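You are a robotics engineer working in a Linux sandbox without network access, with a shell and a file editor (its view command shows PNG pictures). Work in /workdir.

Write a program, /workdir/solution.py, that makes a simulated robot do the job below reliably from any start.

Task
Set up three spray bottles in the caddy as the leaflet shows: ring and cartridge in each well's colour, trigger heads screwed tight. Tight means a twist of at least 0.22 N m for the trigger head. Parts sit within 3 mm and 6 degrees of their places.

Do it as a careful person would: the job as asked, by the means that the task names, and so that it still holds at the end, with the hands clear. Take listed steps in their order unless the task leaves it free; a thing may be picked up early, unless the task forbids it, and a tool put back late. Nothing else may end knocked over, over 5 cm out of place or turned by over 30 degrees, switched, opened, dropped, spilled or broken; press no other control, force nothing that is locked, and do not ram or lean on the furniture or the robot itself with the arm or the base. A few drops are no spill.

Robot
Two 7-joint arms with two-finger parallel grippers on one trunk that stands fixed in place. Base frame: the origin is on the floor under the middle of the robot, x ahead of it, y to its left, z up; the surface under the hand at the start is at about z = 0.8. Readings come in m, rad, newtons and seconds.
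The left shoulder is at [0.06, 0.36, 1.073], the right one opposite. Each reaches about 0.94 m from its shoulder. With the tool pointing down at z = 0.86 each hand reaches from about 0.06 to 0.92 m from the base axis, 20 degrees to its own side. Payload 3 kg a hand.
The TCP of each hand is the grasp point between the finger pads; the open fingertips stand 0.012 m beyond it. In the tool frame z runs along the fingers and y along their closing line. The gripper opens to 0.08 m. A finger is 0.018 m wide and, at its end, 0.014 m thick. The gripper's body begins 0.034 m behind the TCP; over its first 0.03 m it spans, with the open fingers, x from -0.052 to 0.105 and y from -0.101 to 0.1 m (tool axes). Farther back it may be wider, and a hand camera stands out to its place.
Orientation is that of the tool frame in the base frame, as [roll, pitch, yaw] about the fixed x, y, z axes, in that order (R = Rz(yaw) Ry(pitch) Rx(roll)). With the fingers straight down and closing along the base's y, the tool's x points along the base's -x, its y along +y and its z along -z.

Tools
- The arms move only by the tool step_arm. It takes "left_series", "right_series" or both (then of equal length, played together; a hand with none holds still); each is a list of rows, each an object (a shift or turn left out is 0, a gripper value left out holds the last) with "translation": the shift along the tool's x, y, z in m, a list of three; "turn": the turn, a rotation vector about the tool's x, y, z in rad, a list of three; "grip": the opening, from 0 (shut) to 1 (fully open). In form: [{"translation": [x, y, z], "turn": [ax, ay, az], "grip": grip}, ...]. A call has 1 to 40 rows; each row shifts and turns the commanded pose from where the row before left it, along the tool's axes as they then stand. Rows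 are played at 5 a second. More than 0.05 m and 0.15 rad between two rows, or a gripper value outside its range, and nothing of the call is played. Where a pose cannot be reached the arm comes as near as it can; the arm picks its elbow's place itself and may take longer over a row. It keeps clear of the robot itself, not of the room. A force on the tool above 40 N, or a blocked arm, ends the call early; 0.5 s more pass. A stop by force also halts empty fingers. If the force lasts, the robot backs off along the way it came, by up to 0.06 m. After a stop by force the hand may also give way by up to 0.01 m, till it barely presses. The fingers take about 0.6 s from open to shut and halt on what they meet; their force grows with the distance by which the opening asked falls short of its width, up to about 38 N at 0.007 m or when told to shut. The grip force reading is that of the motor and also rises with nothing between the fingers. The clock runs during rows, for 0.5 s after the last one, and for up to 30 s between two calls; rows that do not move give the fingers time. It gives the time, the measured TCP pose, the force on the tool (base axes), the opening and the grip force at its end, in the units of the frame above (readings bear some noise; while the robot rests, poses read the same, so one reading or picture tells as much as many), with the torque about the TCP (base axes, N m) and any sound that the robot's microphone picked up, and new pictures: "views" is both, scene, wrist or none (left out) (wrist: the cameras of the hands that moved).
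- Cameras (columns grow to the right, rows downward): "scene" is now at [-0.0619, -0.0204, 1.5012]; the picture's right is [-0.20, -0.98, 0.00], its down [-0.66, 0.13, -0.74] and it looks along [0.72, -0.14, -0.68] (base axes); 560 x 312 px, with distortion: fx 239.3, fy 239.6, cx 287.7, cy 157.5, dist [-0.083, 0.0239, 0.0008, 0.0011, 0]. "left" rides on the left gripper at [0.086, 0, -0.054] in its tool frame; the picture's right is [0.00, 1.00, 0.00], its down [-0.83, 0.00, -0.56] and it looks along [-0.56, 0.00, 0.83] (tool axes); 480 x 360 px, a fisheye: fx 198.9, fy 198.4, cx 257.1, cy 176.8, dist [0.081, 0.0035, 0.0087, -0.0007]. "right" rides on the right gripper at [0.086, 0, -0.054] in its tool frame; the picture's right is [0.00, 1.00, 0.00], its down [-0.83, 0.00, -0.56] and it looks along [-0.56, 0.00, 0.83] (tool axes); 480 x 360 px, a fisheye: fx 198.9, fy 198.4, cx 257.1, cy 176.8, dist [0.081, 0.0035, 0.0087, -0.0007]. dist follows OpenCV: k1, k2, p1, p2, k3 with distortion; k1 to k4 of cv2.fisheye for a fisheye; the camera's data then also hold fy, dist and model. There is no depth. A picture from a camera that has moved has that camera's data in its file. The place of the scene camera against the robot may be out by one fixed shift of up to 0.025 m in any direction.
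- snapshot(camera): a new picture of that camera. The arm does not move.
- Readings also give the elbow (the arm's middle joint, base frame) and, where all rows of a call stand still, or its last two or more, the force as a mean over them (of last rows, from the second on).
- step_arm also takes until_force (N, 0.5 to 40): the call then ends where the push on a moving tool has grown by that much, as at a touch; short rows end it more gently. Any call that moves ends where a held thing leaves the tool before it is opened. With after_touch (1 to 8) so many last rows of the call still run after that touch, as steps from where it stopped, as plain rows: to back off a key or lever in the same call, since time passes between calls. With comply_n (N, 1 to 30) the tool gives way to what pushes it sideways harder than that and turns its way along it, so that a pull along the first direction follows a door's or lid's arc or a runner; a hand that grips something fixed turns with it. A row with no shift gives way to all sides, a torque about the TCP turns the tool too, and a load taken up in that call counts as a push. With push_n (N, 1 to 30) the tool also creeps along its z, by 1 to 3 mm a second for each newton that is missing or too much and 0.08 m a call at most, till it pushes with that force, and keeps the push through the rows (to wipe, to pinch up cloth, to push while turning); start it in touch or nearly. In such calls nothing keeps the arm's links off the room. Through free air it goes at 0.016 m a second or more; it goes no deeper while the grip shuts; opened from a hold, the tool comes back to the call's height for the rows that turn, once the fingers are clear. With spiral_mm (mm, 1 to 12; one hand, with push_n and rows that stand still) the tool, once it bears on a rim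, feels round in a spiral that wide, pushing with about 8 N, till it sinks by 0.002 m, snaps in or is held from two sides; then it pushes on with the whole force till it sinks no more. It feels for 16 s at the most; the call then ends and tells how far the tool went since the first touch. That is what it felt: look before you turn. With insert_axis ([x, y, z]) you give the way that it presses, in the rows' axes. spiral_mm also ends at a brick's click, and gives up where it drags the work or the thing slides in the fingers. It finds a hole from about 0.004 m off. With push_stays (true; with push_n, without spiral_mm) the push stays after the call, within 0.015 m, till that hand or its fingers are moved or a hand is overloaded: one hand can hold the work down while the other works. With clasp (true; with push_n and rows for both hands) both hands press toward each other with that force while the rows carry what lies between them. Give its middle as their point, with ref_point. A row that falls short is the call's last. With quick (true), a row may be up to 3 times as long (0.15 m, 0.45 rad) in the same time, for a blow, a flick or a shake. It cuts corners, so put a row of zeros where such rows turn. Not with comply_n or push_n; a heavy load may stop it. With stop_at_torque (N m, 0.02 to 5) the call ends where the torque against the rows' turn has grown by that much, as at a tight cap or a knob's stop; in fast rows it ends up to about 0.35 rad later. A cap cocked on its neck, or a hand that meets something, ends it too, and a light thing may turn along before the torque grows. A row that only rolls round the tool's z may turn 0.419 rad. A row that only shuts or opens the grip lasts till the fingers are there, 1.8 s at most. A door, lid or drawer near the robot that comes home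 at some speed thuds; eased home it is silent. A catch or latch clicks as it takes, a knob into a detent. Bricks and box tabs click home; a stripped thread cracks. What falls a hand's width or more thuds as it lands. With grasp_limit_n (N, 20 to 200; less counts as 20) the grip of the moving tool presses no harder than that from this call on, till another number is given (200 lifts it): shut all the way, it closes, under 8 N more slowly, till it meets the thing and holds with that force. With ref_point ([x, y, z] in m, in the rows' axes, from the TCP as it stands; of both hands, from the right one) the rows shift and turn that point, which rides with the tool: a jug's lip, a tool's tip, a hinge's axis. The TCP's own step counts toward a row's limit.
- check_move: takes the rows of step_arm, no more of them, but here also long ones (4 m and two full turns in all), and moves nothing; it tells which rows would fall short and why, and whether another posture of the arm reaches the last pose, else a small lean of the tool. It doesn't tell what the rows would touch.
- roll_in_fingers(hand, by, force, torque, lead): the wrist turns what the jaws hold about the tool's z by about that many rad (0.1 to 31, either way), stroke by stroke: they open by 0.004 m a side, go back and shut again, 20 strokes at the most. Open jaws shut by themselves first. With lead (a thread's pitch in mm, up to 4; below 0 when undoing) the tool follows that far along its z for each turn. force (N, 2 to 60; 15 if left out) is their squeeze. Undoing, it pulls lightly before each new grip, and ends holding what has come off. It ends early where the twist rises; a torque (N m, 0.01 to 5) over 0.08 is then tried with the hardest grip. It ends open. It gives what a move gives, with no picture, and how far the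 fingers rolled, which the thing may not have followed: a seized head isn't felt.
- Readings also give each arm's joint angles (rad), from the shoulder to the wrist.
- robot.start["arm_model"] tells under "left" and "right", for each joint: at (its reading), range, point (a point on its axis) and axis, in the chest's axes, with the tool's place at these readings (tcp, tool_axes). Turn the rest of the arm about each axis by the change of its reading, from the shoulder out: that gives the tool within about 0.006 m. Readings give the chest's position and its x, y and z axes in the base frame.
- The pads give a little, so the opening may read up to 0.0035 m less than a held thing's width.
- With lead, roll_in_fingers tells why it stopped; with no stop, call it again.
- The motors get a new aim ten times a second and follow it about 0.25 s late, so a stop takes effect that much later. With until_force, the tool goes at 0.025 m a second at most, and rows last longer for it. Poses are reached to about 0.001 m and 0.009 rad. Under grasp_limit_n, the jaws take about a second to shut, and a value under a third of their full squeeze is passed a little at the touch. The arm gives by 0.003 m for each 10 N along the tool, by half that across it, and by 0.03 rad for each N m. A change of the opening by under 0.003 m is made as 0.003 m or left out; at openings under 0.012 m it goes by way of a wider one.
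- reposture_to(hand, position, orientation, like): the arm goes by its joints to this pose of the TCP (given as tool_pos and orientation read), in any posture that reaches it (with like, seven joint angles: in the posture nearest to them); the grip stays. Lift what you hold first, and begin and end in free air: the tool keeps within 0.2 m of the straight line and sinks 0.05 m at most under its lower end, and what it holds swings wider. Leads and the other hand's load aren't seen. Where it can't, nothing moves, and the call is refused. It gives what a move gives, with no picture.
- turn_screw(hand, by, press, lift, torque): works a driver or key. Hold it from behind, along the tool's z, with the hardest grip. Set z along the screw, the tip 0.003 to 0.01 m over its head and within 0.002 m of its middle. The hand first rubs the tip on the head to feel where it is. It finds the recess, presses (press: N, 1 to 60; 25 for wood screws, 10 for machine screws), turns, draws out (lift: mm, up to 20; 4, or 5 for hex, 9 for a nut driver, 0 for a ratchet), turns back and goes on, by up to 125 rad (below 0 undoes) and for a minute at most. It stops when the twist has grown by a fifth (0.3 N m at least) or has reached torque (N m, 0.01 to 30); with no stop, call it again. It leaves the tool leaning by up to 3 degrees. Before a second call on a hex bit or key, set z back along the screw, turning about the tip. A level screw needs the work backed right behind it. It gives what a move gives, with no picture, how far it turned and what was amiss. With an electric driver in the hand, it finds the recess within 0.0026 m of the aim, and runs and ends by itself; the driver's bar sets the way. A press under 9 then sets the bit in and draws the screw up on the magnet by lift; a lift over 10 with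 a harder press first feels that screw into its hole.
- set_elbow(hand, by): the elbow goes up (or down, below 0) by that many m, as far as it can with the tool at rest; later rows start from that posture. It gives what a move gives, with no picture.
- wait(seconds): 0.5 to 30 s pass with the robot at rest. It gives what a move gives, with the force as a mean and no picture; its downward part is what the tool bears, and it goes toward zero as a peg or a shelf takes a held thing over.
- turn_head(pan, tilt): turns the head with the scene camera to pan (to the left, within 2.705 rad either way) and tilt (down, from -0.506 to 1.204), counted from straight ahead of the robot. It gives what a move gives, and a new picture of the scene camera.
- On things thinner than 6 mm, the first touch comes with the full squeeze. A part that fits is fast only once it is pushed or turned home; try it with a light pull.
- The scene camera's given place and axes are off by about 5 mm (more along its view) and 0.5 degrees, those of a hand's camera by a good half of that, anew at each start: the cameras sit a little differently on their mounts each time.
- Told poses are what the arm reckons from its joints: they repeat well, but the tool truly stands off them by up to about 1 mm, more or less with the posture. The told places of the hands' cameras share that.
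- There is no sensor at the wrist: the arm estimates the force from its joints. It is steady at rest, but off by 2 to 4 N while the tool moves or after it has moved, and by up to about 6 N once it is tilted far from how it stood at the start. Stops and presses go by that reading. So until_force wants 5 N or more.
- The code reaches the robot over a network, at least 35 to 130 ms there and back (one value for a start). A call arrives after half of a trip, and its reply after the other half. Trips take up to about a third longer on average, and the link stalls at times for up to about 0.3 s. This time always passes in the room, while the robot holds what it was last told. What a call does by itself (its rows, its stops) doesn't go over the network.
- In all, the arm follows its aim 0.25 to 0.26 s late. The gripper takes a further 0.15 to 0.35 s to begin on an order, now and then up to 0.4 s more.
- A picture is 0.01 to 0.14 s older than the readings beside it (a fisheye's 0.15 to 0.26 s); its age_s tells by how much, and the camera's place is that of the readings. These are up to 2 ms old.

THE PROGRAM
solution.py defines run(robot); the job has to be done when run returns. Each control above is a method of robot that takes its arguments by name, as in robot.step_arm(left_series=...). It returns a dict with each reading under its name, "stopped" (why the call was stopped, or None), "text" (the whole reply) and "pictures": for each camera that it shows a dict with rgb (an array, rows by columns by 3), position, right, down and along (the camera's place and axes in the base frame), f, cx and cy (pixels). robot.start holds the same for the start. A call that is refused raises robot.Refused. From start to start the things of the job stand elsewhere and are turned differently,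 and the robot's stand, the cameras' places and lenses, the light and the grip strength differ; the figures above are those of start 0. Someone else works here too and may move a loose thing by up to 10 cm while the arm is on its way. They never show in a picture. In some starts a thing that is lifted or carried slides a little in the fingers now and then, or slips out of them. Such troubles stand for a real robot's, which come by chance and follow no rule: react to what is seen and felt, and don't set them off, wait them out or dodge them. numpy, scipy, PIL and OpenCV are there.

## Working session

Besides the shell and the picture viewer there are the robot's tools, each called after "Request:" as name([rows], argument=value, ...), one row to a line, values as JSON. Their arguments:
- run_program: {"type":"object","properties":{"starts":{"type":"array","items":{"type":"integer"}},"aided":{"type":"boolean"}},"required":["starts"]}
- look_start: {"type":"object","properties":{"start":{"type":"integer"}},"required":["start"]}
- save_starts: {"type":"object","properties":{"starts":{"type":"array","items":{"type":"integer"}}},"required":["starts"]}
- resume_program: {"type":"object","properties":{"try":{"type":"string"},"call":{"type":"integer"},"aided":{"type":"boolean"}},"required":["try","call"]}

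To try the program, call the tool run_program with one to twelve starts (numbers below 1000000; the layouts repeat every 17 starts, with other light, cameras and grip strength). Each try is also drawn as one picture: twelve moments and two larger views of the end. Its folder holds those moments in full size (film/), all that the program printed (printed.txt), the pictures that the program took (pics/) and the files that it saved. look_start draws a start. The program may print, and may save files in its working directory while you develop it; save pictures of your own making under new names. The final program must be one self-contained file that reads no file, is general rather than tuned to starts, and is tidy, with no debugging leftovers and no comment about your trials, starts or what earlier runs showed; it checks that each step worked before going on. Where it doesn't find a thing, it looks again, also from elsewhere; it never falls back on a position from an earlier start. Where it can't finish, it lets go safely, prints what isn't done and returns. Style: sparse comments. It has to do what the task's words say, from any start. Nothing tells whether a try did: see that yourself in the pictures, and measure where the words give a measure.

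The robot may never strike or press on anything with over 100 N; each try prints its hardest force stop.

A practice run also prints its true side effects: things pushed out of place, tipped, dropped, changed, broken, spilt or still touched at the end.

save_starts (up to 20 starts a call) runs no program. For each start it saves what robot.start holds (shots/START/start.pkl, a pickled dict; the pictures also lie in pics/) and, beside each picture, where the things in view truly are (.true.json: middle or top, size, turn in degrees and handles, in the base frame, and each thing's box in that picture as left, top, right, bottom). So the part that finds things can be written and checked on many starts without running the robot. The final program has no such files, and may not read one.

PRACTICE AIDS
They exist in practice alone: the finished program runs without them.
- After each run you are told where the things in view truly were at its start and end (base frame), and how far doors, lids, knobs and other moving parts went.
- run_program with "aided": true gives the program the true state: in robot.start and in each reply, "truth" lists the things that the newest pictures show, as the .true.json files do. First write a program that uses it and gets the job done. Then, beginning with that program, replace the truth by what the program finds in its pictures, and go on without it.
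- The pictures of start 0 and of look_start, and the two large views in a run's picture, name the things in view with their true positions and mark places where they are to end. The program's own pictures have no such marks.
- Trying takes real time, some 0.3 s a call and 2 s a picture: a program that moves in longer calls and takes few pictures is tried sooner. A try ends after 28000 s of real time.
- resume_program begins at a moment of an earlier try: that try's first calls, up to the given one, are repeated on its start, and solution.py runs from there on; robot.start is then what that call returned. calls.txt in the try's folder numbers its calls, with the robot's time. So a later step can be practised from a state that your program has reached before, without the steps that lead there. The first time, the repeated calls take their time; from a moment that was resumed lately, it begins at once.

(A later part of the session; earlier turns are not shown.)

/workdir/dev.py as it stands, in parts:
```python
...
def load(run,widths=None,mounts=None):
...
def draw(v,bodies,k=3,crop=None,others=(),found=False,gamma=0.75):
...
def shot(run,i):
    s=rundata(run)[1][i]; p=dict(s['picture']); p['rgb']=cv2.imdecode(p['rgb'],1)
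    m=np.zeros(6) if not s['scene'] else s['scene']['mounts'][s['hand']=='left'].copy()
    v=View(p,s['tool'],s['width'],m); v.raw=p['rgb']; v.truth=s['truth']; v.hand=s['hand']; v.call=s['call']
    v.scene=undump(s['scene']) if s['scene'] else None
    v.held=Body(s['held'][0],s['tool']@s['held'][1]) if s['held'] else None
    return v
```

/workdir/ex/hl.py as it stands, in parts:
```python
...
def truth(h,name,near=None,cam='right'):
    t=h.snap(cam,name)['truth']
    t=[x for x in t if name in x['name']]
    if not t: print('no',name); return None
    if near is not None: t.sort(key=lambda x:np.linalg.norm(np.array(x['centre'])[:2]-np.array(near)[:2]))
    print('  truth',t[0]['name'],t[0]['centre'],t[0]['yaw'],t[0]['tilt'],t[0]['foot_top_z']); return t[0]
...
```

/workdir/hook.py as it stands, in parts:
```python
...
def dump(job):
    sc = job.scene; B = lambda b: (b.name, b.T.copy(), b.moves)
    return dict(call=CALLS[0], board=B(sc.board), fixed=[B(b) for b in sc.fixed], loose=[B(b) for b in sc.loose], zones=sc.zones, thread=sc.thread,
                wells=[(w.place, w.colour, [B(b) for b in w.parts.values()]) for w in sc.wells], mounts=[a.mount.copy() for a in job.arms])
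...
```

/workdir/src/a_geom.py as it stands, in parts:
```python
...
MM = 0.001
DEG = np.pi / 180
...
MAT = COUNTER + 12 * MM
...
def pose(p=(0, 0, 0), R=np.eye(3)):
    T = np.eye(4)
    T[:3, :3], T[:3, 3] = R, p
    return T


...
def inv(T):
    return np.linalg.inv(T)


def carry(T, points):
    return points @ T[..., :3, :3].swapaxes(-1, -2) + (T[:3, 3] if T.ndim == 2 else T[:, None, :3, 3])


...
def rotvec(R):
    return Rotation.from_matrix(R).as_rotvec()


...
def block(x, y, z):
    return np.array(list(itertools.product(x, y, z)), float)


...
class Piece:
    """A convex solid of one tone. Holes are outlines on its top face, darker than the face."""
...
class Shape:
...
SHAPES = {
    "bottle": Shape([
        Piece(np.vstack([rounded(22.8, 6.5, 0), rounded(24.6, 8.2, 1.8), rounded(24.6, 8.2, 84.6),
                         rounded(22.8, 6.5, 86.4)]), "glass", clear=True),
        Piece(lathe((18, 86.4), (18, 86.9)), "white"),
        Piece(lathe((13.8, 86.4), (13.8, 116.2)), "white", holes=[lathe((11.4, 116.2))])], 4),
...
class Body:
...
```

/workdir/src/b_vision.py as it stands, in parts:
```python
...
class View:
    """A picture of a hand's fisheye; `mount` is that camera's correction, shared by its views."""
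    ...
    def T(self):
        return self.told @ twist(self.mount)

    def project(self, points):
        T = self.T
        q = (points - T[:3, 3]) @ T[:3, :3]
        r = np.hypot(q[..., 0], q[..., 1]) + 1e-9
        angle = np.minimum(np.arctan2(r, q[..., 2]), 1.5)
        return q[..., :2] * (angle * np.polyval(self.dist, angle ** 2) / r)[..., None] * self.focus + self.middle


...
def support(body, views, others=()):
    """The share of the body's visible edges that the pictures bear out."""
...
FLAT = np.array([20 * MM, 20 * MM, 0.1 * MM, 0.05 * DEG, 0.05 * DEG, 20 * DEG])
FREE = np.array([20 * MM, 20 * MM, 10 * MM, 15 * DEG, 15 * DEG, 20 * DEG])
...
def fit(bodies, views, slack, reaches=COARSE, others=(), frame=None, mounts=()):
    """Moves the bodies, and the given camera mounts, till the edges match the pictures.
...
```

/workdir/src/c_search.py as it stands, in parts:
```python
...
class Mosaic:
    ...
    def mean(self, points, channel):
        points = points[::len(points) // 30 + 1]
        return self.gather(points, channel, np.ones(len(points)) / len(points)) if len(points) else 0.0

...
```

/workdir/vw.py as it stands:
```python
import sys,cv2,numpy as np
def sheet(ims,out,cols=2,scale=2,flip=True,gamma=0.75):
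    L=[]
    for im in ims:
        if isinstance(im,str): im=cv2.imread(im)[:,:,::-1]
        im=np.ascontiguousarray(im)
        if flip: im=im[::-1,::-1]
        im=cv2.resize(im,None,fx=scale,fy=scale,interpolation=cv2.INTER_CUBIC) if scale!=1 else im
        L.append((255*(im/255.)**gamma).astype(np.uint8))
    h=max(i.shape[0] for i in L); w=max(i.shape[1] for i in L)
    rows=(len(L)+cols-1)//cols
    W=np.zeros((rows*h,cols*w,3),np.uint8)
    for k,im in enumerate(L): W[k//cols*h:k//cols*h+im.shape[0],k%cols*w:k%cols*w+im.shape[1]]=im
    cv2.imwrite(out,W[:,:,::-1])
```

View /workdir/v/a.png

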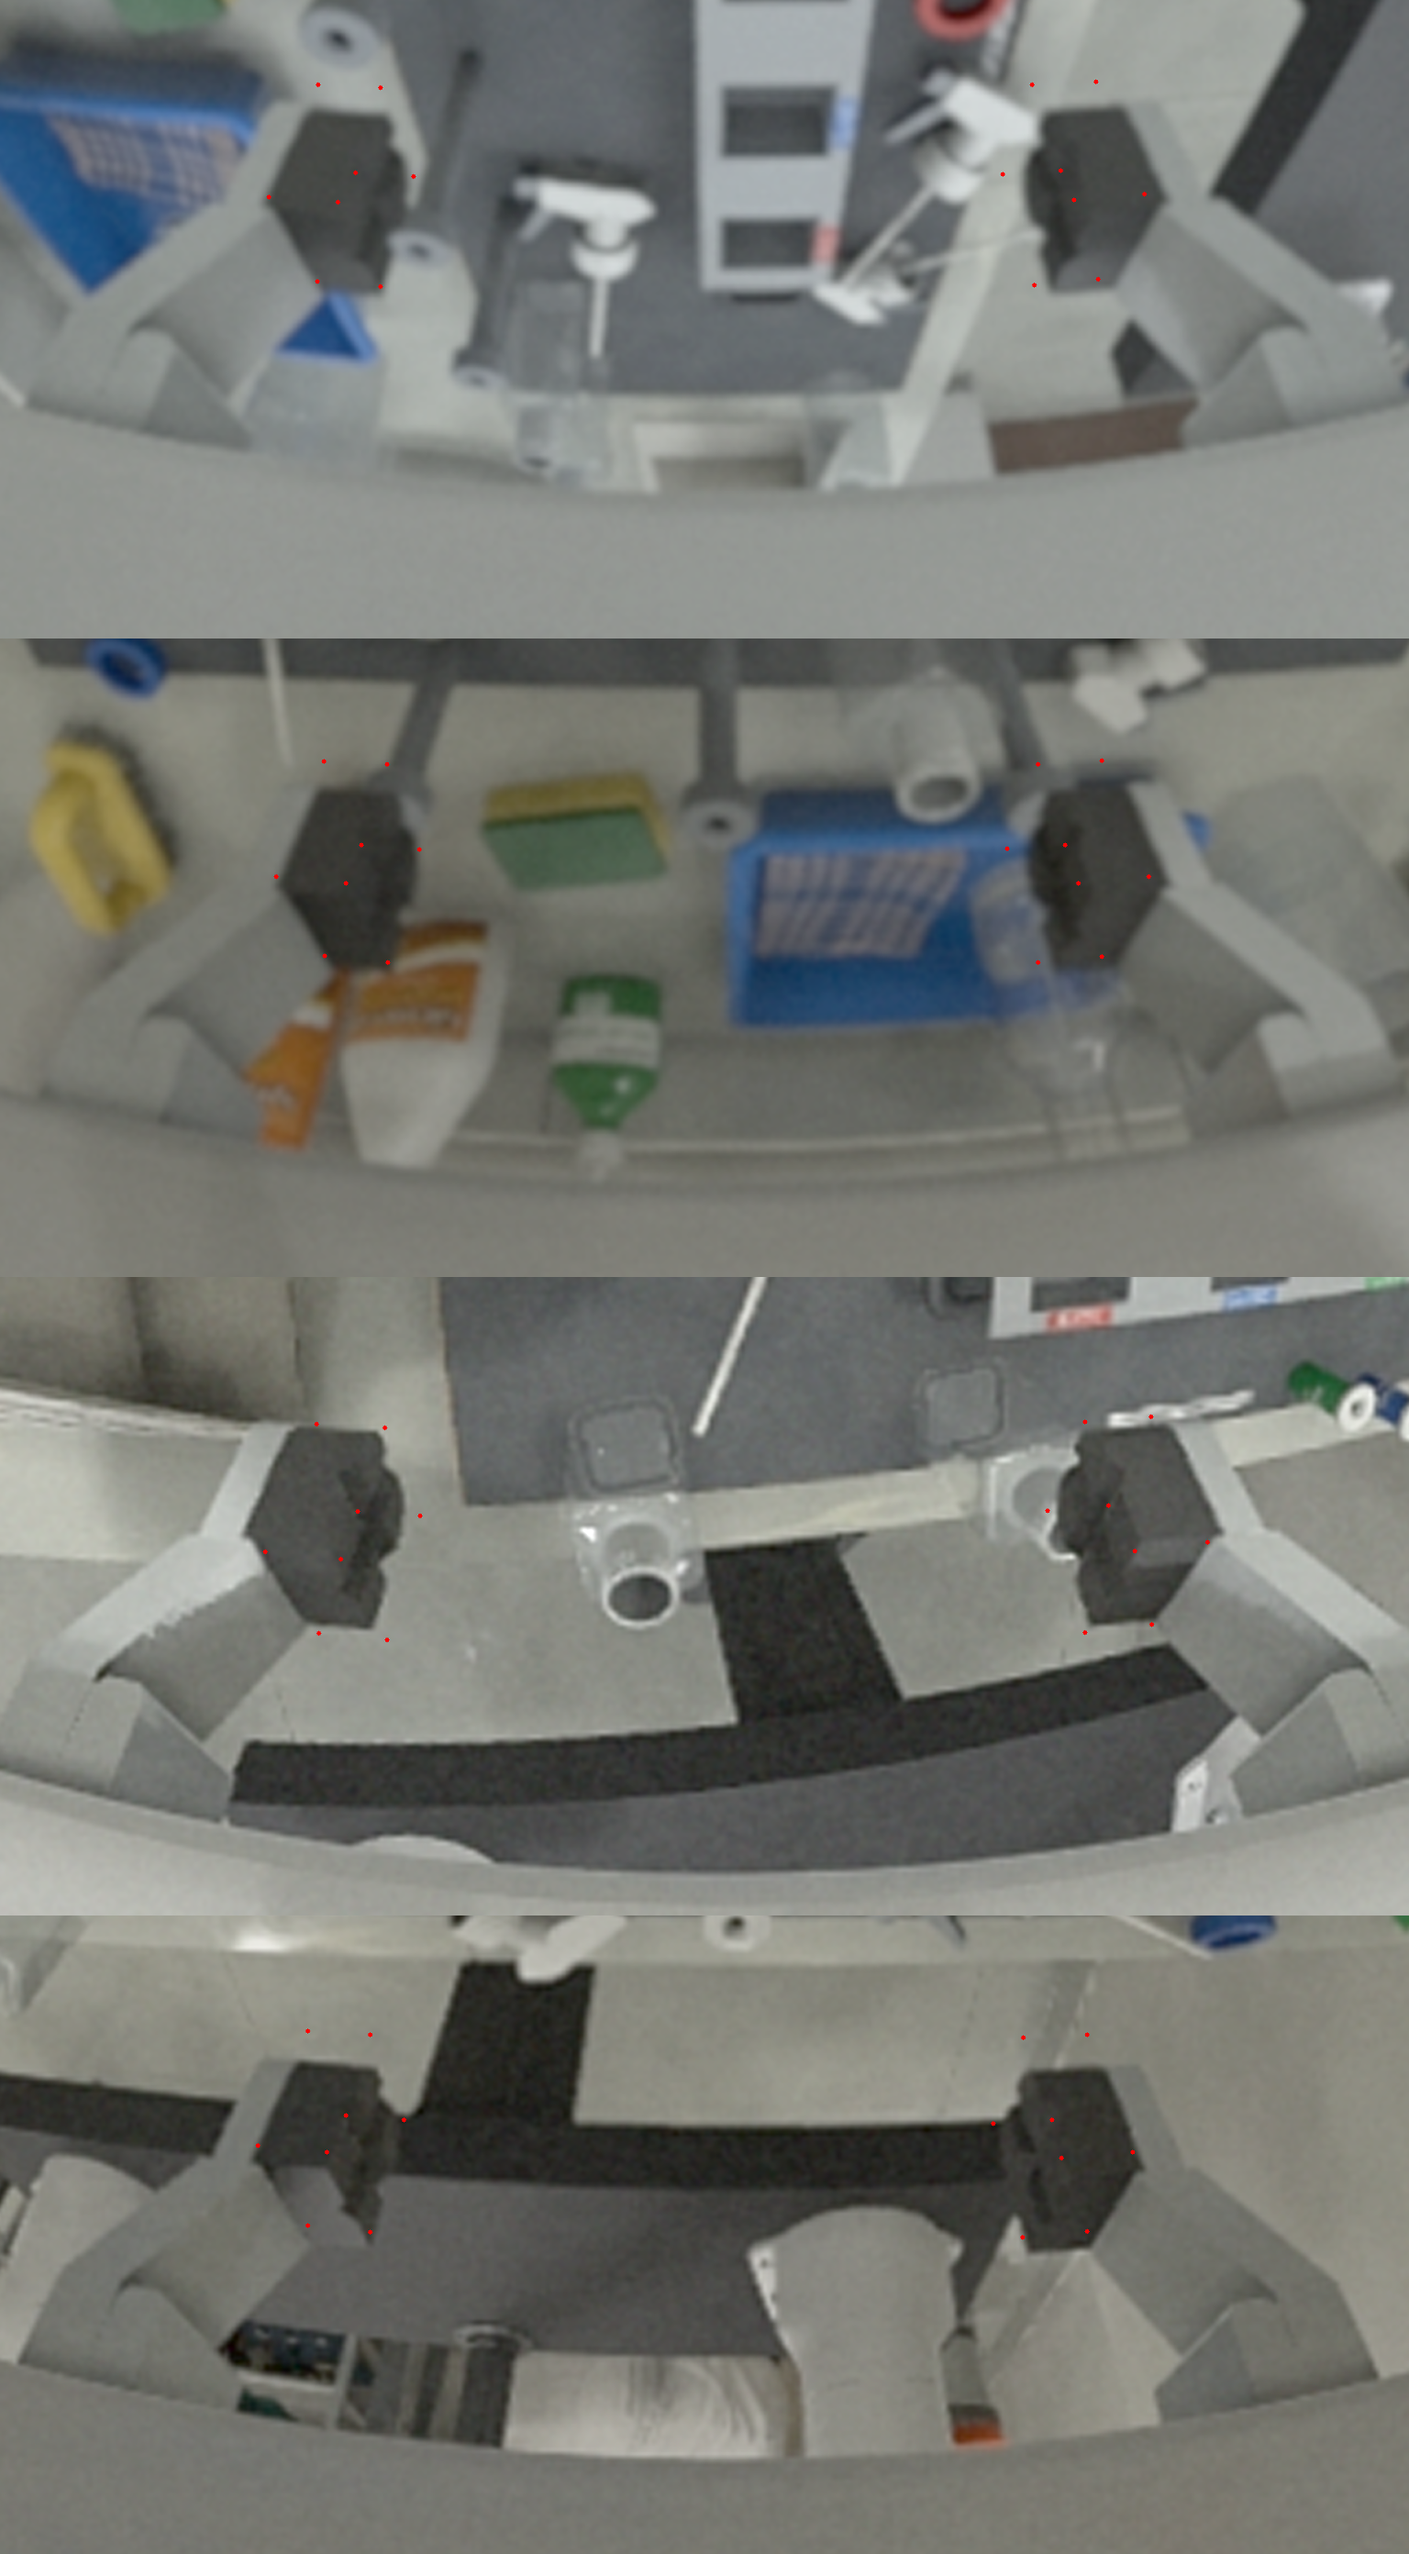

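```bash
cd /workdir && cat mk.py | head -30; cat > t17.py <<'EOF'
from dev import *
import json
D=[]
for s in [0,1,2,3,5,6,7,8,9,10,11,12,13,14,15,16]:
    run=os.path.basename((glob.glob(f'/workdir/runs/018_start{s}')+glob.glob(f'/workdir/runs/019_start{s}'))[0])
    S=pickle.load(open(f'runs/{run}/shots.pkl','rb'))
    V,M,tr=load(s)
    cad=[t for t in tr if t['name']=='bottle caddy'][0]
    caddy=Body('caddy',pose(np.r_[cad['centre'][:2],MAT])); board=Body('board',pose(np.r_[cad['centre'][0]+.035,cad['centre'][1],MAT]))
    for _ in range(2): fit([caddy,board],V,FLAT,mounts=[M['right'],M['left']])
    for h in ('right','left'):
        ss=[x for x in S if x['hand']==h]; vs=[v for v in V if v.hand==h]
        p=dict(ss[0]); p['rgb']=np.mean([np.asarray(x['rgb'],float) for x in ss],0)
        D.append((s,h,p,pose(*ss[0]['tool']),M[h].copy()))
        print(s,h,len(ss),np.round(M[h][:3]*1000,1),np.round(M[h][3:]/DEG,2),'f %.1f %.1f c %.1f %.1f'%(p['f'],p['fy'],p['cx'],p['cy']),np.round((inv(vs[0].tool)@vs[0].told)[:3,3]*1000,1))
pickle.dump(D,open('fing.pkl','wb'))
EOF
python t17.py
```

```text
# fitted bodies of every layout -> /tmp/lay.pkl
from dims import *
def tb(th): return [(from_truth(t)[0],t) for t in th if any(k in t['name'] for k in ('square bottle','trigger head','code ring','cartridge'))]
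for s in map(int,sys.argv[1:]):
    V,M,th=load(s); c,b=truth_bodies(th); t0=time.time()
    fit([c,b],V,FLAT,COARSE,mounts=list(M.values()))
    T=tb(th); F=search([x.name for x,t in T],V,[c,b],b); o=f'{s}:'; A=list(F)
    for x,t in T:
        L=[f for f in F if f.name==x.name and np.linalg.norm(f.centre-x.centre)<.03]
        n=x.name[:1]+x.kind[:1].upper()
        if not L: o+=f' {n} MISS'; continue
        f=L[0]; F.remove(f); d=(f.centre-x.centre)*1000; dt=lean(f.T)/DEG-t['tilt']
        o+=f' {f.score:.2f}'+(f'[{n} {np.round(d).astype(int)} t{dt:.0f}]' if np.linalg.norm(d)>4.5 or abs(dt)>4 else '')
    import tr; l=([t for t in tr.things(s) if 'leaflet' in t['name']] or [dict(centre=b.T[:3,3]+(0,.65,0),yaw=-90)])[0]; l=Body('leaflet',pose(np.r_[l['centre'][:2],COUNTER])@turn(Z,(l['yaw']+90)*DEG))
    pickle.dump([(x.name,x.T) for x in [b,c,l]+A],open(f'lay/{s}.pkl','wb'))
    print(o,'FALSE',[(f.name,round(f.score,2)) for f in F],round(time.time()-t0),flush=True)
0 right 6 [ 1.  -1.2 -3.9] [-0.15 -0.36 -0.  ] f 198.9 198.4 c 257.1 176.8 [ 87.3  -0.3 -53.4]
0 left 4 [ 2.5 -1.  -1.8] [0.22 0.16 0.  ] f 198.9 198.4 c 257.1 176.8 [ 86.   -1.  -55.1]
1 right 6 [ 2.6  2.4 -7. ] [-0.08  0.19  0.27] f 198.9 198.4 c 257.1 176.8 [ 84.9  -0.2 -52.9]
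1 left 4 [-0.9  4.7 -1. ] [-0.14 -0.07 -0.35] f 198.9 198.4 c 257.1 176.8 [ 86.3   0.7 -55.7]
2 right 6 [2.3 2.8 0.7] [-0.26  0.   -0.24] f 198.9 198.4 c 257.1 176.8 [ 87.    0.9 -53.3]
2 left 4 [ 0.  -4.1  1.8] [-0.23 -0.02 -0.12] f 198.9 198.4 c 257.1 176.8 [ 87.2  -1.1 -54.6]
3 right 6 [ 2.6  4.3 -5. ] [ 0.18  0.32 -0.19] f 198.9 198.4 c 257.1 176.8 [ 85.5   0.6 -53.4]
3 left 4 [ 1.4  2.9 -1.6] [-0.53  0.03 -0.12] f 198.9 198.4 c 257.1 176.8 [ 86.8   0.3 -55. ]
5 right 6 [ 2.6 -1.2 -4.8] [-0.25 -0.12 -0.17] f 198.9 198.4 c 257.1 176.8 [ 87.4   0.2 -53.1]
5 left 4 [ -0.7  -3.8 -10.7] [-0.14  0.23 -0.05] f 198.9 198.4 c 257.1 176.8 [ 86.4  -1.2 -54.2]
6 right 6 [ 0.5  1.3 -2. ] [-0.15 -0.14  0.06] f 198.9 198.4 c 257.1 176.8 [ 85.9  -1.1 -52.7]
6 left 4 [-0.   3.2 -3.4] [-0.3   0.04 -0.25] f 198.9 198.4 c 257.1 176.8 [ 85.2  -0.2 -55.2]
7 right 6 [ 1.   1.8 -3.9] [ 0.25  0.26 -0.23] f 198.9 198.4 c 257.1 176.8 [ 84.8  -0.2 -53.2]
7 left 4 [ 0.6  2.  -2.2] [ 0.15  0.08 -0.11] f 198.9 198.4 c 257.1 176.8 [ 86.6   0.9 -55.9]
8 right 6 [ 0.5  4.2 -4.7] [-0.27 -0.03  0.42] f 198.9 198.4 c 257.1 176.8 [ 87.   -0.  -53.3]
8 left 4 [ 0.5 -0.1 -2.5] [-0.21  0.    0.21] f 198.9 198.4 c 257.1 176.8 [ 86.5  -1.  -54.4]
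9 right 6 [ 2.   1.  -0.6] [-0.05 -0.   -0.02] f 198.9 198.4 c 257.1 176.8 [ 85.4  -1.1 -53.3]
9 left 4 [ 2.6  3.3 -3.6] [ 0.06  0.2  -0.23] f 198.9 198.4 c 257.1 176.8 [ 85.1   1.  -55.2]
10 right 6 [-0.4 -1.  -4.5] [-0.29 -0.07  0.12] f 198.9 198.4 c 257.1 176.8 [ 86.5   1.3 -52.9]
10 left 4 [-0.6  2.5 -2.4] [ 0.01  0.27 -0.04] f 198.9 198.4 c 257.1 176.8 [ 87.5  -0.4 -54.8]
11 right 6 [ 1.5 -0.8 -2.5] [-0.04 -0.05 -0.06] f 198.9 198.4 c 257.1 176.8 [ 87.   -0.9 -53.3]
11 left 4 [ 0.6 -2.   1. ] [ 0.23 -0.15  0.03] f 198.9 198.4 c 257.1 176.8 [ 85.7  -1.2 -54.9]
12 right 6 [ 0.1  2.7 -2.7] [0.1  0.14 0.09] f 198.9 198.4 c 257.1 176.8 [ 87.4   0.3 -53. ]
12 left 4 [2.7 0.6 2. ] [ 0.04 -0.14 -0.  ] f 198.9 198.4 c 257.1 176.8 [ 86.4  -1.3 -54.5]
13 right 6 [ 2.6  1.2 -4.6] [ 0.01  0.25 -0.27] f 198.9 198.4 c 257.1 176.8 [ 86.7  -0.7 -53.3]
13 left 4 [-2.1  0.7 -3.2] [ 0.03 -0.1   0.03] f 198.9 198.4 c 257.1 176.8 [ 85.5  -0.8 -54.9]
14 right 6 [-1.1  2.4  1.1] [-0.06  0.18  0.06] f 198.9 198.4 c 257.1 176.8 [ 86.2   0.9 -53.4]
14 left 4 [-0.7 -4.  -2.8] [-0.24  0.41 -0.37] f 198.9 198.4 c 257.1 176.8 [ 87.1  -0.3 -55. ]
15 right 6 [ 3.7  4.7 -5.5] [-0.09 -0.02 -0.  ] f 198.9 198.4 c 257.1 176.8 [ 87.1  -0.7 -53.4]
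15 left 4 [ 2.1 -1.4  3.5] [-0.01 -0.17 -0.02] f 198.9 198.4 c 257.1 176.8 [ 86.   -1.3 -54.6]
16 right 6 [ 0.2  3.5 -7.2] [0.16 0.01 0.24] f 198.9 198.4 c 257.1 176.8 [ 87.6  -0.1 -53.1]
16 left 4 [-1.1  0.3  5.3] [ 0.33 -0.13  0.31] f 198.9 198.4 c 257.1 176.8 [ 86.5  -2.1 -54.9]
```

```bash
cd /workdir && cat > t18.py <<'EOF'
from dev import *
from scipy.optimize import least_squares
D=pickle.load(open('fing.pkl','rb'))
def pads(x,y,z0,z1,gap=40):
    sh=Shape([Piece(block((-x,x),(s*(gap+1),s*(gap+y)),(z0,z1)),'dark') for s in (-1,1)],1.5)
    k=abs(sh.point[:,1])>(gap+2)*MM
    for a in ('point','tangent','face1','face2','out','mark','channel'): setattr(sh,a,getattr(sh,a)[k])
    return sh
VS=[]
for s,h,p,tool,m in D:
    v=View(p,tool,.08,np.zeros(6)); v.valid[:]=1; v.sm=m; v.s=s; v.h=h; VS.append(v)
def run(dims,nominal=False):
    SHAPES['pads']=pads(*dims); out=[]
    for v in VS:
        v.mount[:]=0; b=Body('pads',v.tool.copy())
        fit([b],[v],np.array([5*MM]*3+[.01*DEG]*2+[.5*DEG]),(8,6,4,3,2,1.5),frame=v.told)
        d=(inv(v.told)@b.T@inv(v.tool)@v.told); out.append(np.r_[-d[:3,3]*1000,-rotvec(d[:3,:3])[2]/DEG,support(b,[v])])
    return np.array(out)
if __name__=='__main__':
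    from scipy.optimize import minimize
    r=minimize(lambda d:-run(d)[::2,4].mean(),[8.8,9,-5.5,10],method='Nelder-Mead',options=dict(maxfev=40,initial_simplex=np.array([8.8,9,-5.5,10])+np.vstack([np.zeros(4),.8*np.eye(4)])))
    print(r.x,r.fun); o=run(r.x)
    for v,x in zip(VS,o): print(v.s,v.h[0],np.round(x,2),'scene',np.round(v.sm[:3]*1000,1),np.round(v.sm[3:]/DEG,2),'told',np.round((inv(v.told)@v.tool@np.array([.086,0,-.054,1]))[:3]*1000,1))
    print(o.mean(0),o.std(0))
EOF
time python t18.py
```

```text
[ 9.5438  8.9549 -4.3839  9.4337] -0.9563328149912194
0 r [ 0.03 -0.73 -1.49 -0.23  0.95] scene [ 1.  -1.2 -3.9] [-0.15 -0.36 -0.  ] told [0.3 1.4 0.2]
0 l [ 3.38 -3.16  1.42 -0.01  0.95] scene [ 2.5 -1.  -1.8] [0.22 0.16 0.  ] told [ 1.  -0.6  0.9]
1 r [ 2.68 -0.11 -6.47  0.34  0.96] scene [ 2.6  2.4 -7. ] [-0.08  0.19  0.27] told [ 0.2 -0.3 -1.5]
1 l [-2.51  1.29  1.82 -0.19  0.94] scene [-0.9  4.7 -1. ] [-0.14 -0.07 -0.35] told [-0.7 -0.7  1.6]
2 r [ 1.01  2.56  2.88 -0.16  0.96] scene [2.3 2.8 0.7] [-0.26  0.   -0.24] told [-0.9  1.2 -0. ]
2 l [ 0.53 -3.41  4.71 -0.13  0.96] scene [ 0.  -4.1  1.8] [-0.23 -0.02 -0.12] told [1.1 0.7 1.2]
3 r [ 2.5   1.85 -3.91  0.01  0.96] scene [ 2.6  4.3 -5. ] [ 0.18  0.32 -0.19] told [-0.6 -0.1 -0.8]
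3 l [ 0.34  2.67 -0.4  -0.02  0.96] scene [ 1.4  2.9 -1.6] [-0.53  0.03 -0.12] told [-0.3  0.1  1.3]
5 r [ 1.95 -0.83 -2.27 -0.19  0.96] scene [ 2.6 -1.2 -4.8] [-0.25 -0.12 -0.17] told [-0.2  1.7  0. ]
5 l [-1.23 -1.56 -3.25 -0.05  0.53] scene [ -0.7  -3.8 -10.7] [-0.14  0.23 -0.05] told [1.2 0.2 0.4]
6 r [ 0.98  0.03 -0.32 -0.    0.95] scene [ 0.5  1.3 -2. ] [-0.15 -0.14  0.06] told [ 1.1  0.6 -1.1]
6 l [-0.23  1.09 -1.05 -0.27  0.96] scene [-0.   3.2 -3.4] [-0.3   0.04 -0.25] told [ 0.2 -1.3  0.5]
7 r [ 1.57 -1.59 -2.71 -0.03  0.95] scene [ 1.   1.8 -3.9] [ 0.25  0.26 -0.23] told [ 0.2 -0.5 -1.4]
7 l [-2.24 -1.74  0.52  0.03  0.95] scene [ 0.6  2.  -2.2] [ 0.15  0.08 -0.11] told [-0.9 -0.6  1.9]
8 r [ 0.03  4.07 -2.16  0.23  0.95] scene [ 0.5  4.2 -4.7] [-0.27 -0.03  0.42] told [ 0.   1.2 -0. ]
8 l [ 1.23 -0.02 -0.18  0.28  0.95] scene [ 0.5 -0.1 -2.5] [-0.21  0.    0.21] told [1.  0.2 0.6]
9 r [ 3.02 -1.39  1.04  0.07  0.94] scene [ 2.   1.  -0.6] [-0.05 -0.   -0.02] told [ 1.1 -0.1 -0.9]
9 l [ 2.01  0.12 -3.22  0.04  0.95] scene [ 2.6  3.3 -3.6] [ 0.06  0.2  -0.23] told [-1.  -1.4  0.5]
10 r [-1.96 -1.33 -2.76  0.17  0.96] scene [-0.4 -1.  -4.5] [-0.29 -0.07  0.12] told [-1.3  1.  -0.6]
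10 l [-0.55  2.7  -0.97  0.02  0.95] scene [-0.6  2.5 -2.4] [ 0.01  0.27 -0.04] told [0.4 0.8 1.5]
11 r [ 1.58 -1.22 -0.1  -0.14  0.95] scene [ 1.5 -0.8 -2.5] [-0.04 -0.05 -0.06] told [ 0.9  1.2 -0. ]
11 l [ 1.82 -1.05 -0.99 -0.07  0.33] scene [ 0.6 -2.   1. ] [ 0.23 -0.15  0.03] told [ 1.2 -0.8  0.5]
12 r [-0.35  2.14  0.33  0.04  0.96] scene [ 0.1  2.7 -2.7] [0.1  0.14 0.09] told [-0.3  1.7 -0. ]
12 l [ 2.77  0.47  3.3  -0.23  0.95] scene [2.7 0.6 2. ] [ 0.04 -0.14 -0.  ] told [1.3 0.1 0.7]
13 r [ 3.53  0.02 -2.01 -0.13  0.96] scene [ 2.6  1.2 -4.6] [ 0.01  0.25 -0.27] told [ 0.7  1.  -0.2]
13 l [-1.53 -0.94  0.73  0.08  0.95] scene [-2.1  0.7 -3.2] [ 0.03 -0.1   0.03] told [ 0.8 -1.   0.5]
14 r [-2.1   0.7   3.19  0.1   0.96] scene [-1.1  2.4  1.1] [-0.06  0.18  0.06] told [-0.9  0.5 -0.4]
14 l [-0.58 -2.82 -0.62 -0.31  0.94] scene [-0.7 -4.  -2.8] [-0.24  0.41 -0.37] told [0.3 0.4 1.4]
15 r [ 3.99  4.06 -2.74 -0.04  0.95] scene [ 3.7  4.7 -5.5] [-0.09 -0.02 -0.  ] told [0.7 1.2 0.1]
15 l [-0.91 -4.92 -0.26 -0.64  0.45] scene [ 2.1 -1.4  3.5] [-0.01 -0.17 -0.02] told [ 1.3 -0.4  0.5]
16 r [-0.26  3.33 -4.3   0.08  0.97] scene [ 0.2  3.5 -7.2] [0.16 0.01 0.24] told [0.1 1.8 0.2]
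16 l [ 0.11 -0.16  7.85 -0.07  0.94] scene [-1.1  0.3  5.3] [ 0.33 -0.13  0.31] told [ 2.1 -0.1  1. ]
[ 0.643   0.0045 -0.4492 -0.0444  0.905 ] [1.7838 2.1426 2.8115 0.1849 0.1528]
real	1m25.943s
user	1m11.711s
sys	0m0.961s
```

```bash
cd /workdir && cat > t14.py <<'EOF'
from dev import *
ims=[]
print(shot('022_start10',59).truth[:3])
for run,i in (('022_start10',59),('022_start16',40),('022_start5',43)):
    v=shot(run,i); sc=v.scene
    b=min((b for b in sc.loose if b.kind=='head'),key=lambda b:np.linalg.norm(b.centre-v.tool[:3,3]))
    fit([b],[v],FREE*.3)
    ims.append(draw(v,[b],k=4,crop=(carry(b.T,np.array([.01,0,.12])),80),gamma=1.2))
for run,i in (('022_start16',41),('022_start16',48),('022_start5',44)):
    v=shot(run,i); im=cv2.resize(v.raw,None,fx=2.5,fy=2.5,interpolation=cv2.INTER_CUBIC); ims.append(im[260:900,320:960])
sheet(ims,'v/a.png',cols=3,scale=1,gamma=1,flip=False)
EOF
python t14.py; ls runs/011*/pics runs/012*/pics runs/013*/pics runs/016*/pics| grep png | tr '\n' ' '
```

```text
[{'name': 'square bottle', 'centre': [0.636, -0.28, 0.874], 'size': [0.05, 0.05, 0.116], 'yaw': 0.0, 'tilt': 0, 'foot_top_z': [0.816, 0.932]}, {'name': 'red code ring', 'centre': [0.635, -0.081, 0.908], 'size': [0.044, 0.044, 0.013], 'yaw': -117.0, 'tilt': 0, 'foot_top_z': [0.902, 0.915]}, {'name': 'red refill cartridge', 'centre': [0.636, -0.081, 0.911], 'size': [0.027, 0.027, 0.049], 'yaw': 25.0, 'tilt': 0, 'foot_top_z': [0.887, 0.936]}]
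138_right.png 139_right.png 142_right.png 145_right.png 148_right.png 151_right.png 153_right.png 155_right.png 158_right.png 160_right.png 162_right.png 164_right.png 166_right.png 168_right.png 170_right.png 173_right.png 175_right.png 176_right.png 177_right.png 179_right.png 183_right.png 188_right.png 192_right.png 197_right.png 199_right.png 200_right.png 202_right.png 204_right.png 206_right.png 208_right.png 210_right.png 212_right.png 215_right.png 217_right.png 219_right.png 221_right.png 223_right.png 225_right.png 227_right.png 230_right.png 232_right.png 153_right.png 158_right.png 160_right.png 163_right.png 165_right.png 168_right.png 170_right.png 173_right.png 175_right.png 178_right.png 180_right.png 182_right.png 184_right.png 186_right.png 188_right.png 190_right.png 192_right.png 194_right.png 196_right.png 198_right.png 201_right.png 
```

View /workdir/v/a.png

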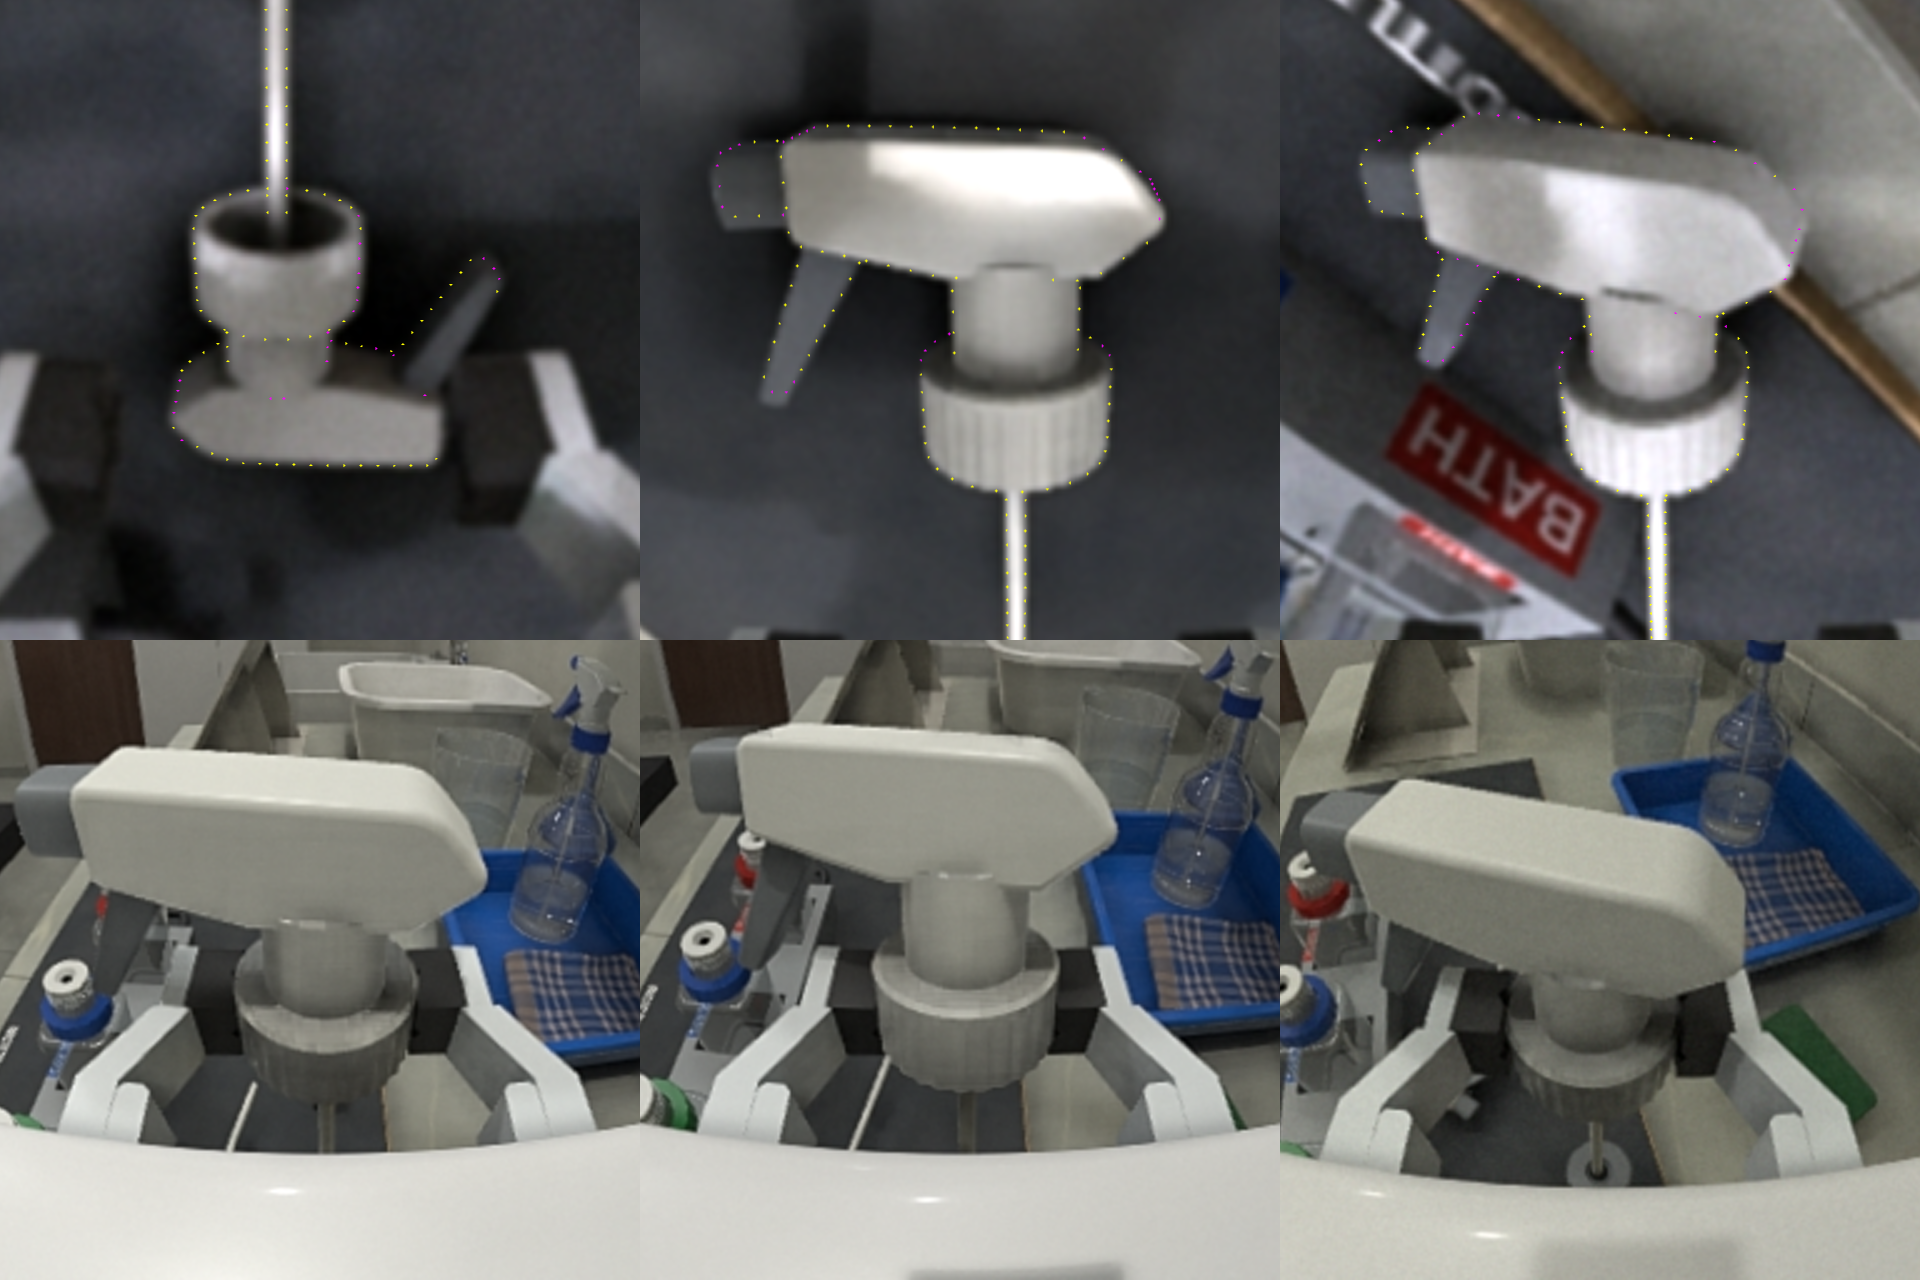

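```bash
cd /workdir && python - <<'EOF'
from dev import *
print({t['name']:t['size'] for t in shot('022_start10',3).truth+shot('022_start10',59).truth+shot('022_start10',7).truth})
ims=[]
for run,i,kind in (('021_start16',21,'ring'),('021_start16',27,'ring'),('022_start16',30,'cartridge'),('021_start10',37,'cartridge'),('021_start16',12,'bottle'),('021_start10',16,'bottle')):
    v=shot(run,i); c=v.project(v.tool[:3,3]); im=cv2.resize((255*(v.raw/255.)**.8).astype(np.uint8),None,fx=4,fy=4,interpolation=cv2.INTER_CUBIC)
    ims.append(cv2.getRectSubPix(im,(640,640),(float(c[0]*4),float(c[1]*4-60))))
sheet(ims,'v/a.png',cols=3,scale=1,gamma=1,flip=False)
EOF
```

```text
Traceback (most recent call last):
  File "<stdin>", line 2, in <module>
KeyError: 'size'
```

View /workdir/v/a.png

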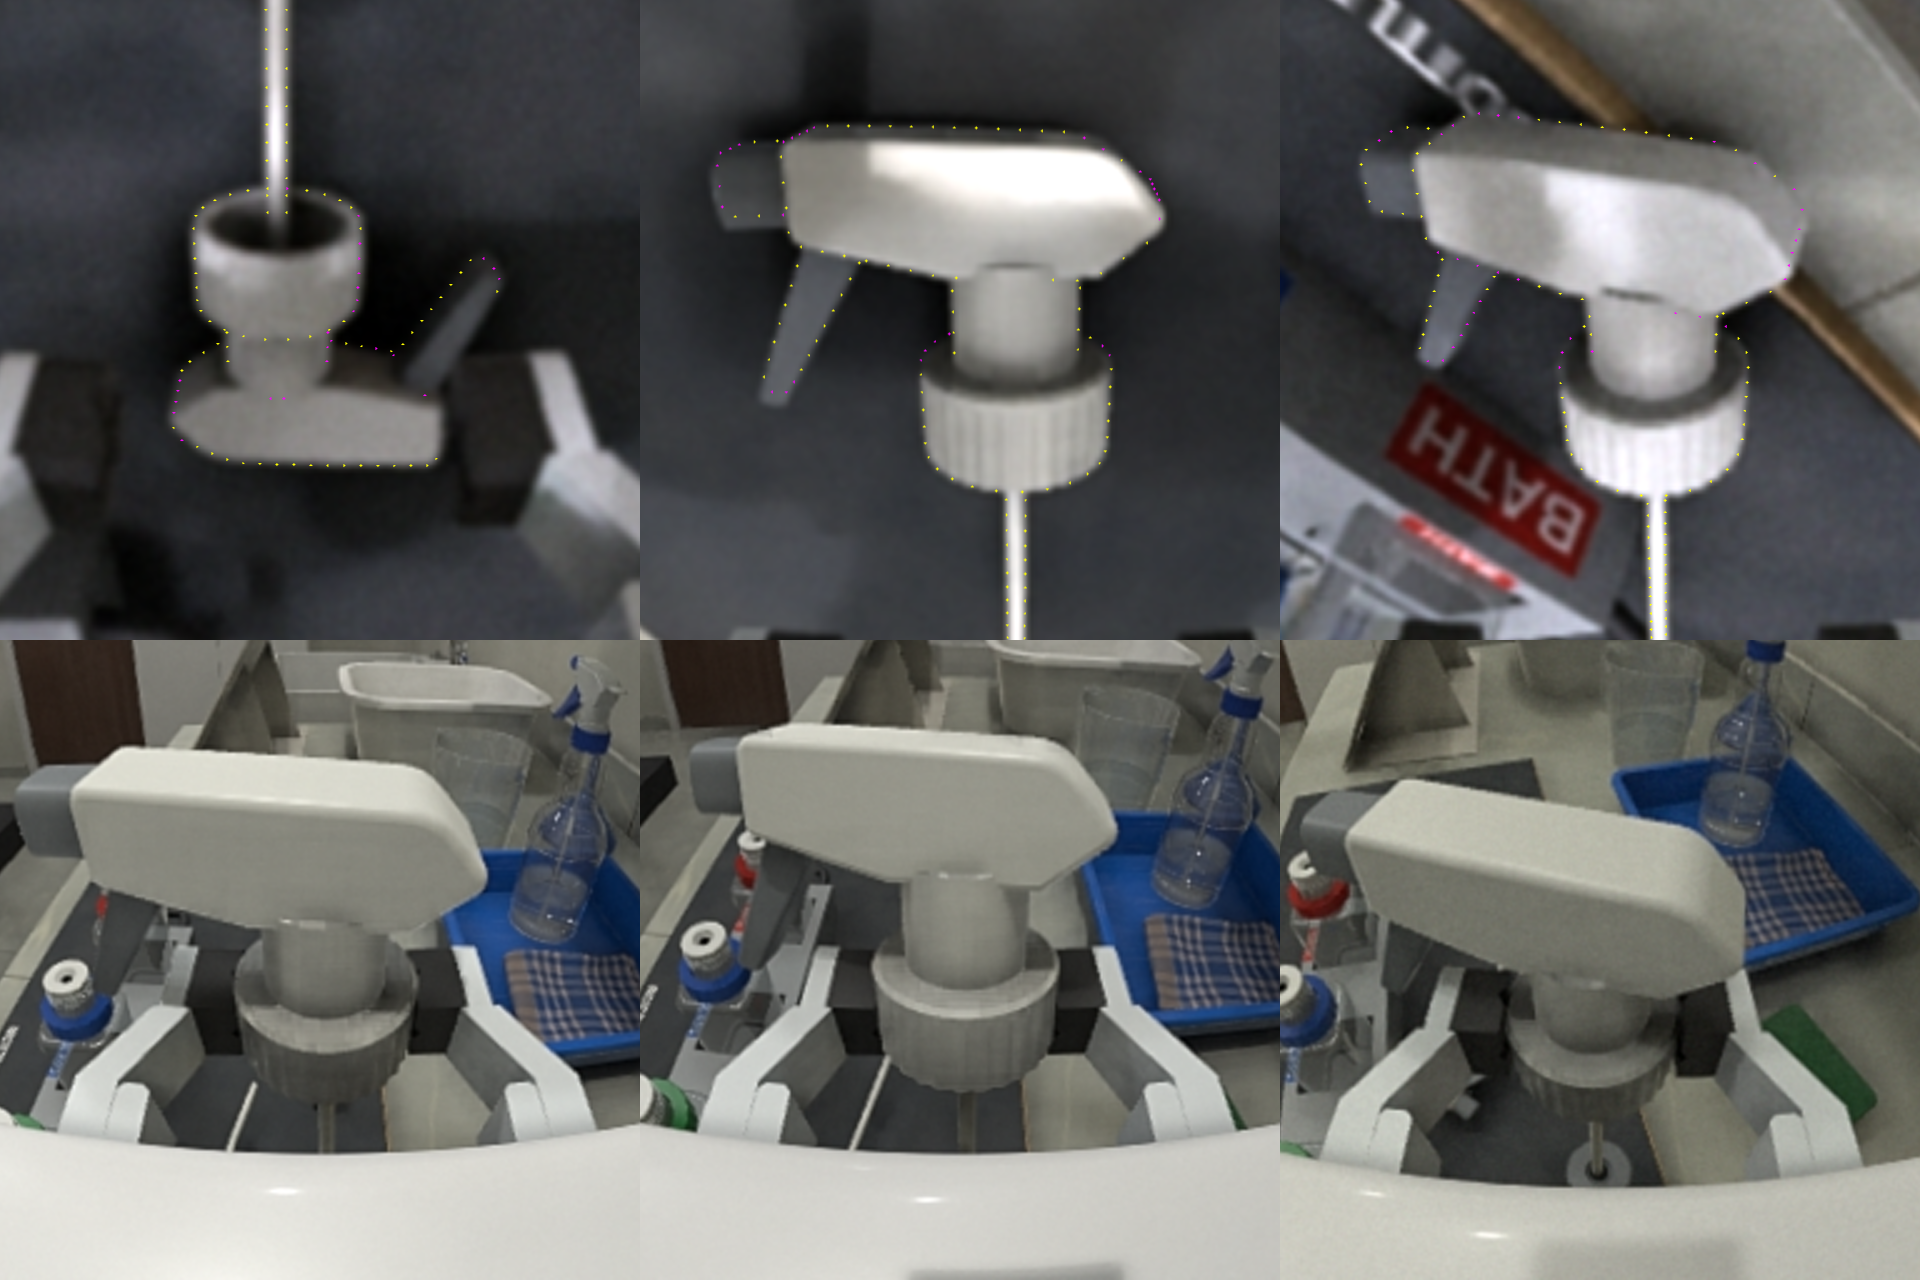

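```bash
cd /workdir && python - <<'EOF'
from dev import *
print({t['name']:t.get('size') for t in shot('022_start10',3).truth+shot('022_start10',59).truth+shot('022_start10',7).truth})
print([t for t in shot('022_start10',59).truth if 'head' in t['name']])
ims=[]
for run,i,kind in (('021_start16',21,'ring'),('021_start16',27,'ring'),('021_start16',30,'cartridge'),('021_start10',37,'cartridge'),('021_start16',12,'bottle'),('021_start10',16,'bottle')):
    v=shot(run,i); c=v.project(v.tool[:3,3]); im=cv2.resize((255*(v.raw/255.)**.8).astype(np.uint8),None,fx=3,fy=3,interpolation=cv2.INTER_CUBIC)
    ims.append(cv2.getRectSubPix(im,(480,480),(float(c[0]*3),float(c[1]*3-50))))
sheet(ims,'v/a.png',cols=3,scale=1,gamma=1,flip=False)
EOF
```

```text
{'square bottle': [0.05, 0.05, 0.116], 'red code ring': [0.044, 0.044, 0.013], 'red refill cartridge': [0.027, 0.027, 0.049], 'blue code ring': [0.044, 0.044, 0.013], 'blue refill cartridge': [0.027, 0.027, 0.049], 'green code ring': [0.044, 0.044, 0.013], 'green refill cartridge': [0.027, 0.027, 0.049], 'trigger head': [0.036, 0.076, 0.156], 'bottle caddy': [0.359, 0.072, 0.041], 'bottle caddy board': [0.78, 0.32, 0.126], 'sponge': None, 'nail brush': [0.095, 0.036, 0.034], 'blue trigger': None, 'spray head': [0.085, 0.034, 0.263], 'measuring jug': [0.173, 0.12, 0.145], 'blue-topped spray bottle': [0.079, 0.079, 0.214]}
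[{'name': 'trigger head', 'centre': [0.528, -0.066, 0.836], 'size': [0.036, 0.076, 0.156], 'yaw': 59.0, 'tilt': 101, 'foot_top_z': [0.803, 0.869]}, {'name': 'trigger head', 'centre': [0.777, 0.058, 0.833], 'size': [0.036, 0.076, 0.156], 'yaw': 0.0, 'tilt': 99, 'foot_top_z': [0.798, 0.868]}, {'name': 'trigger head', 'centre': [0.771, -0.396, 0.836], 'size': [0.036, 0.076, 0.156], 'yaw': 170.0, 'tilt': 101, 'foot_top_z': [0.803, 0.869]}]
```

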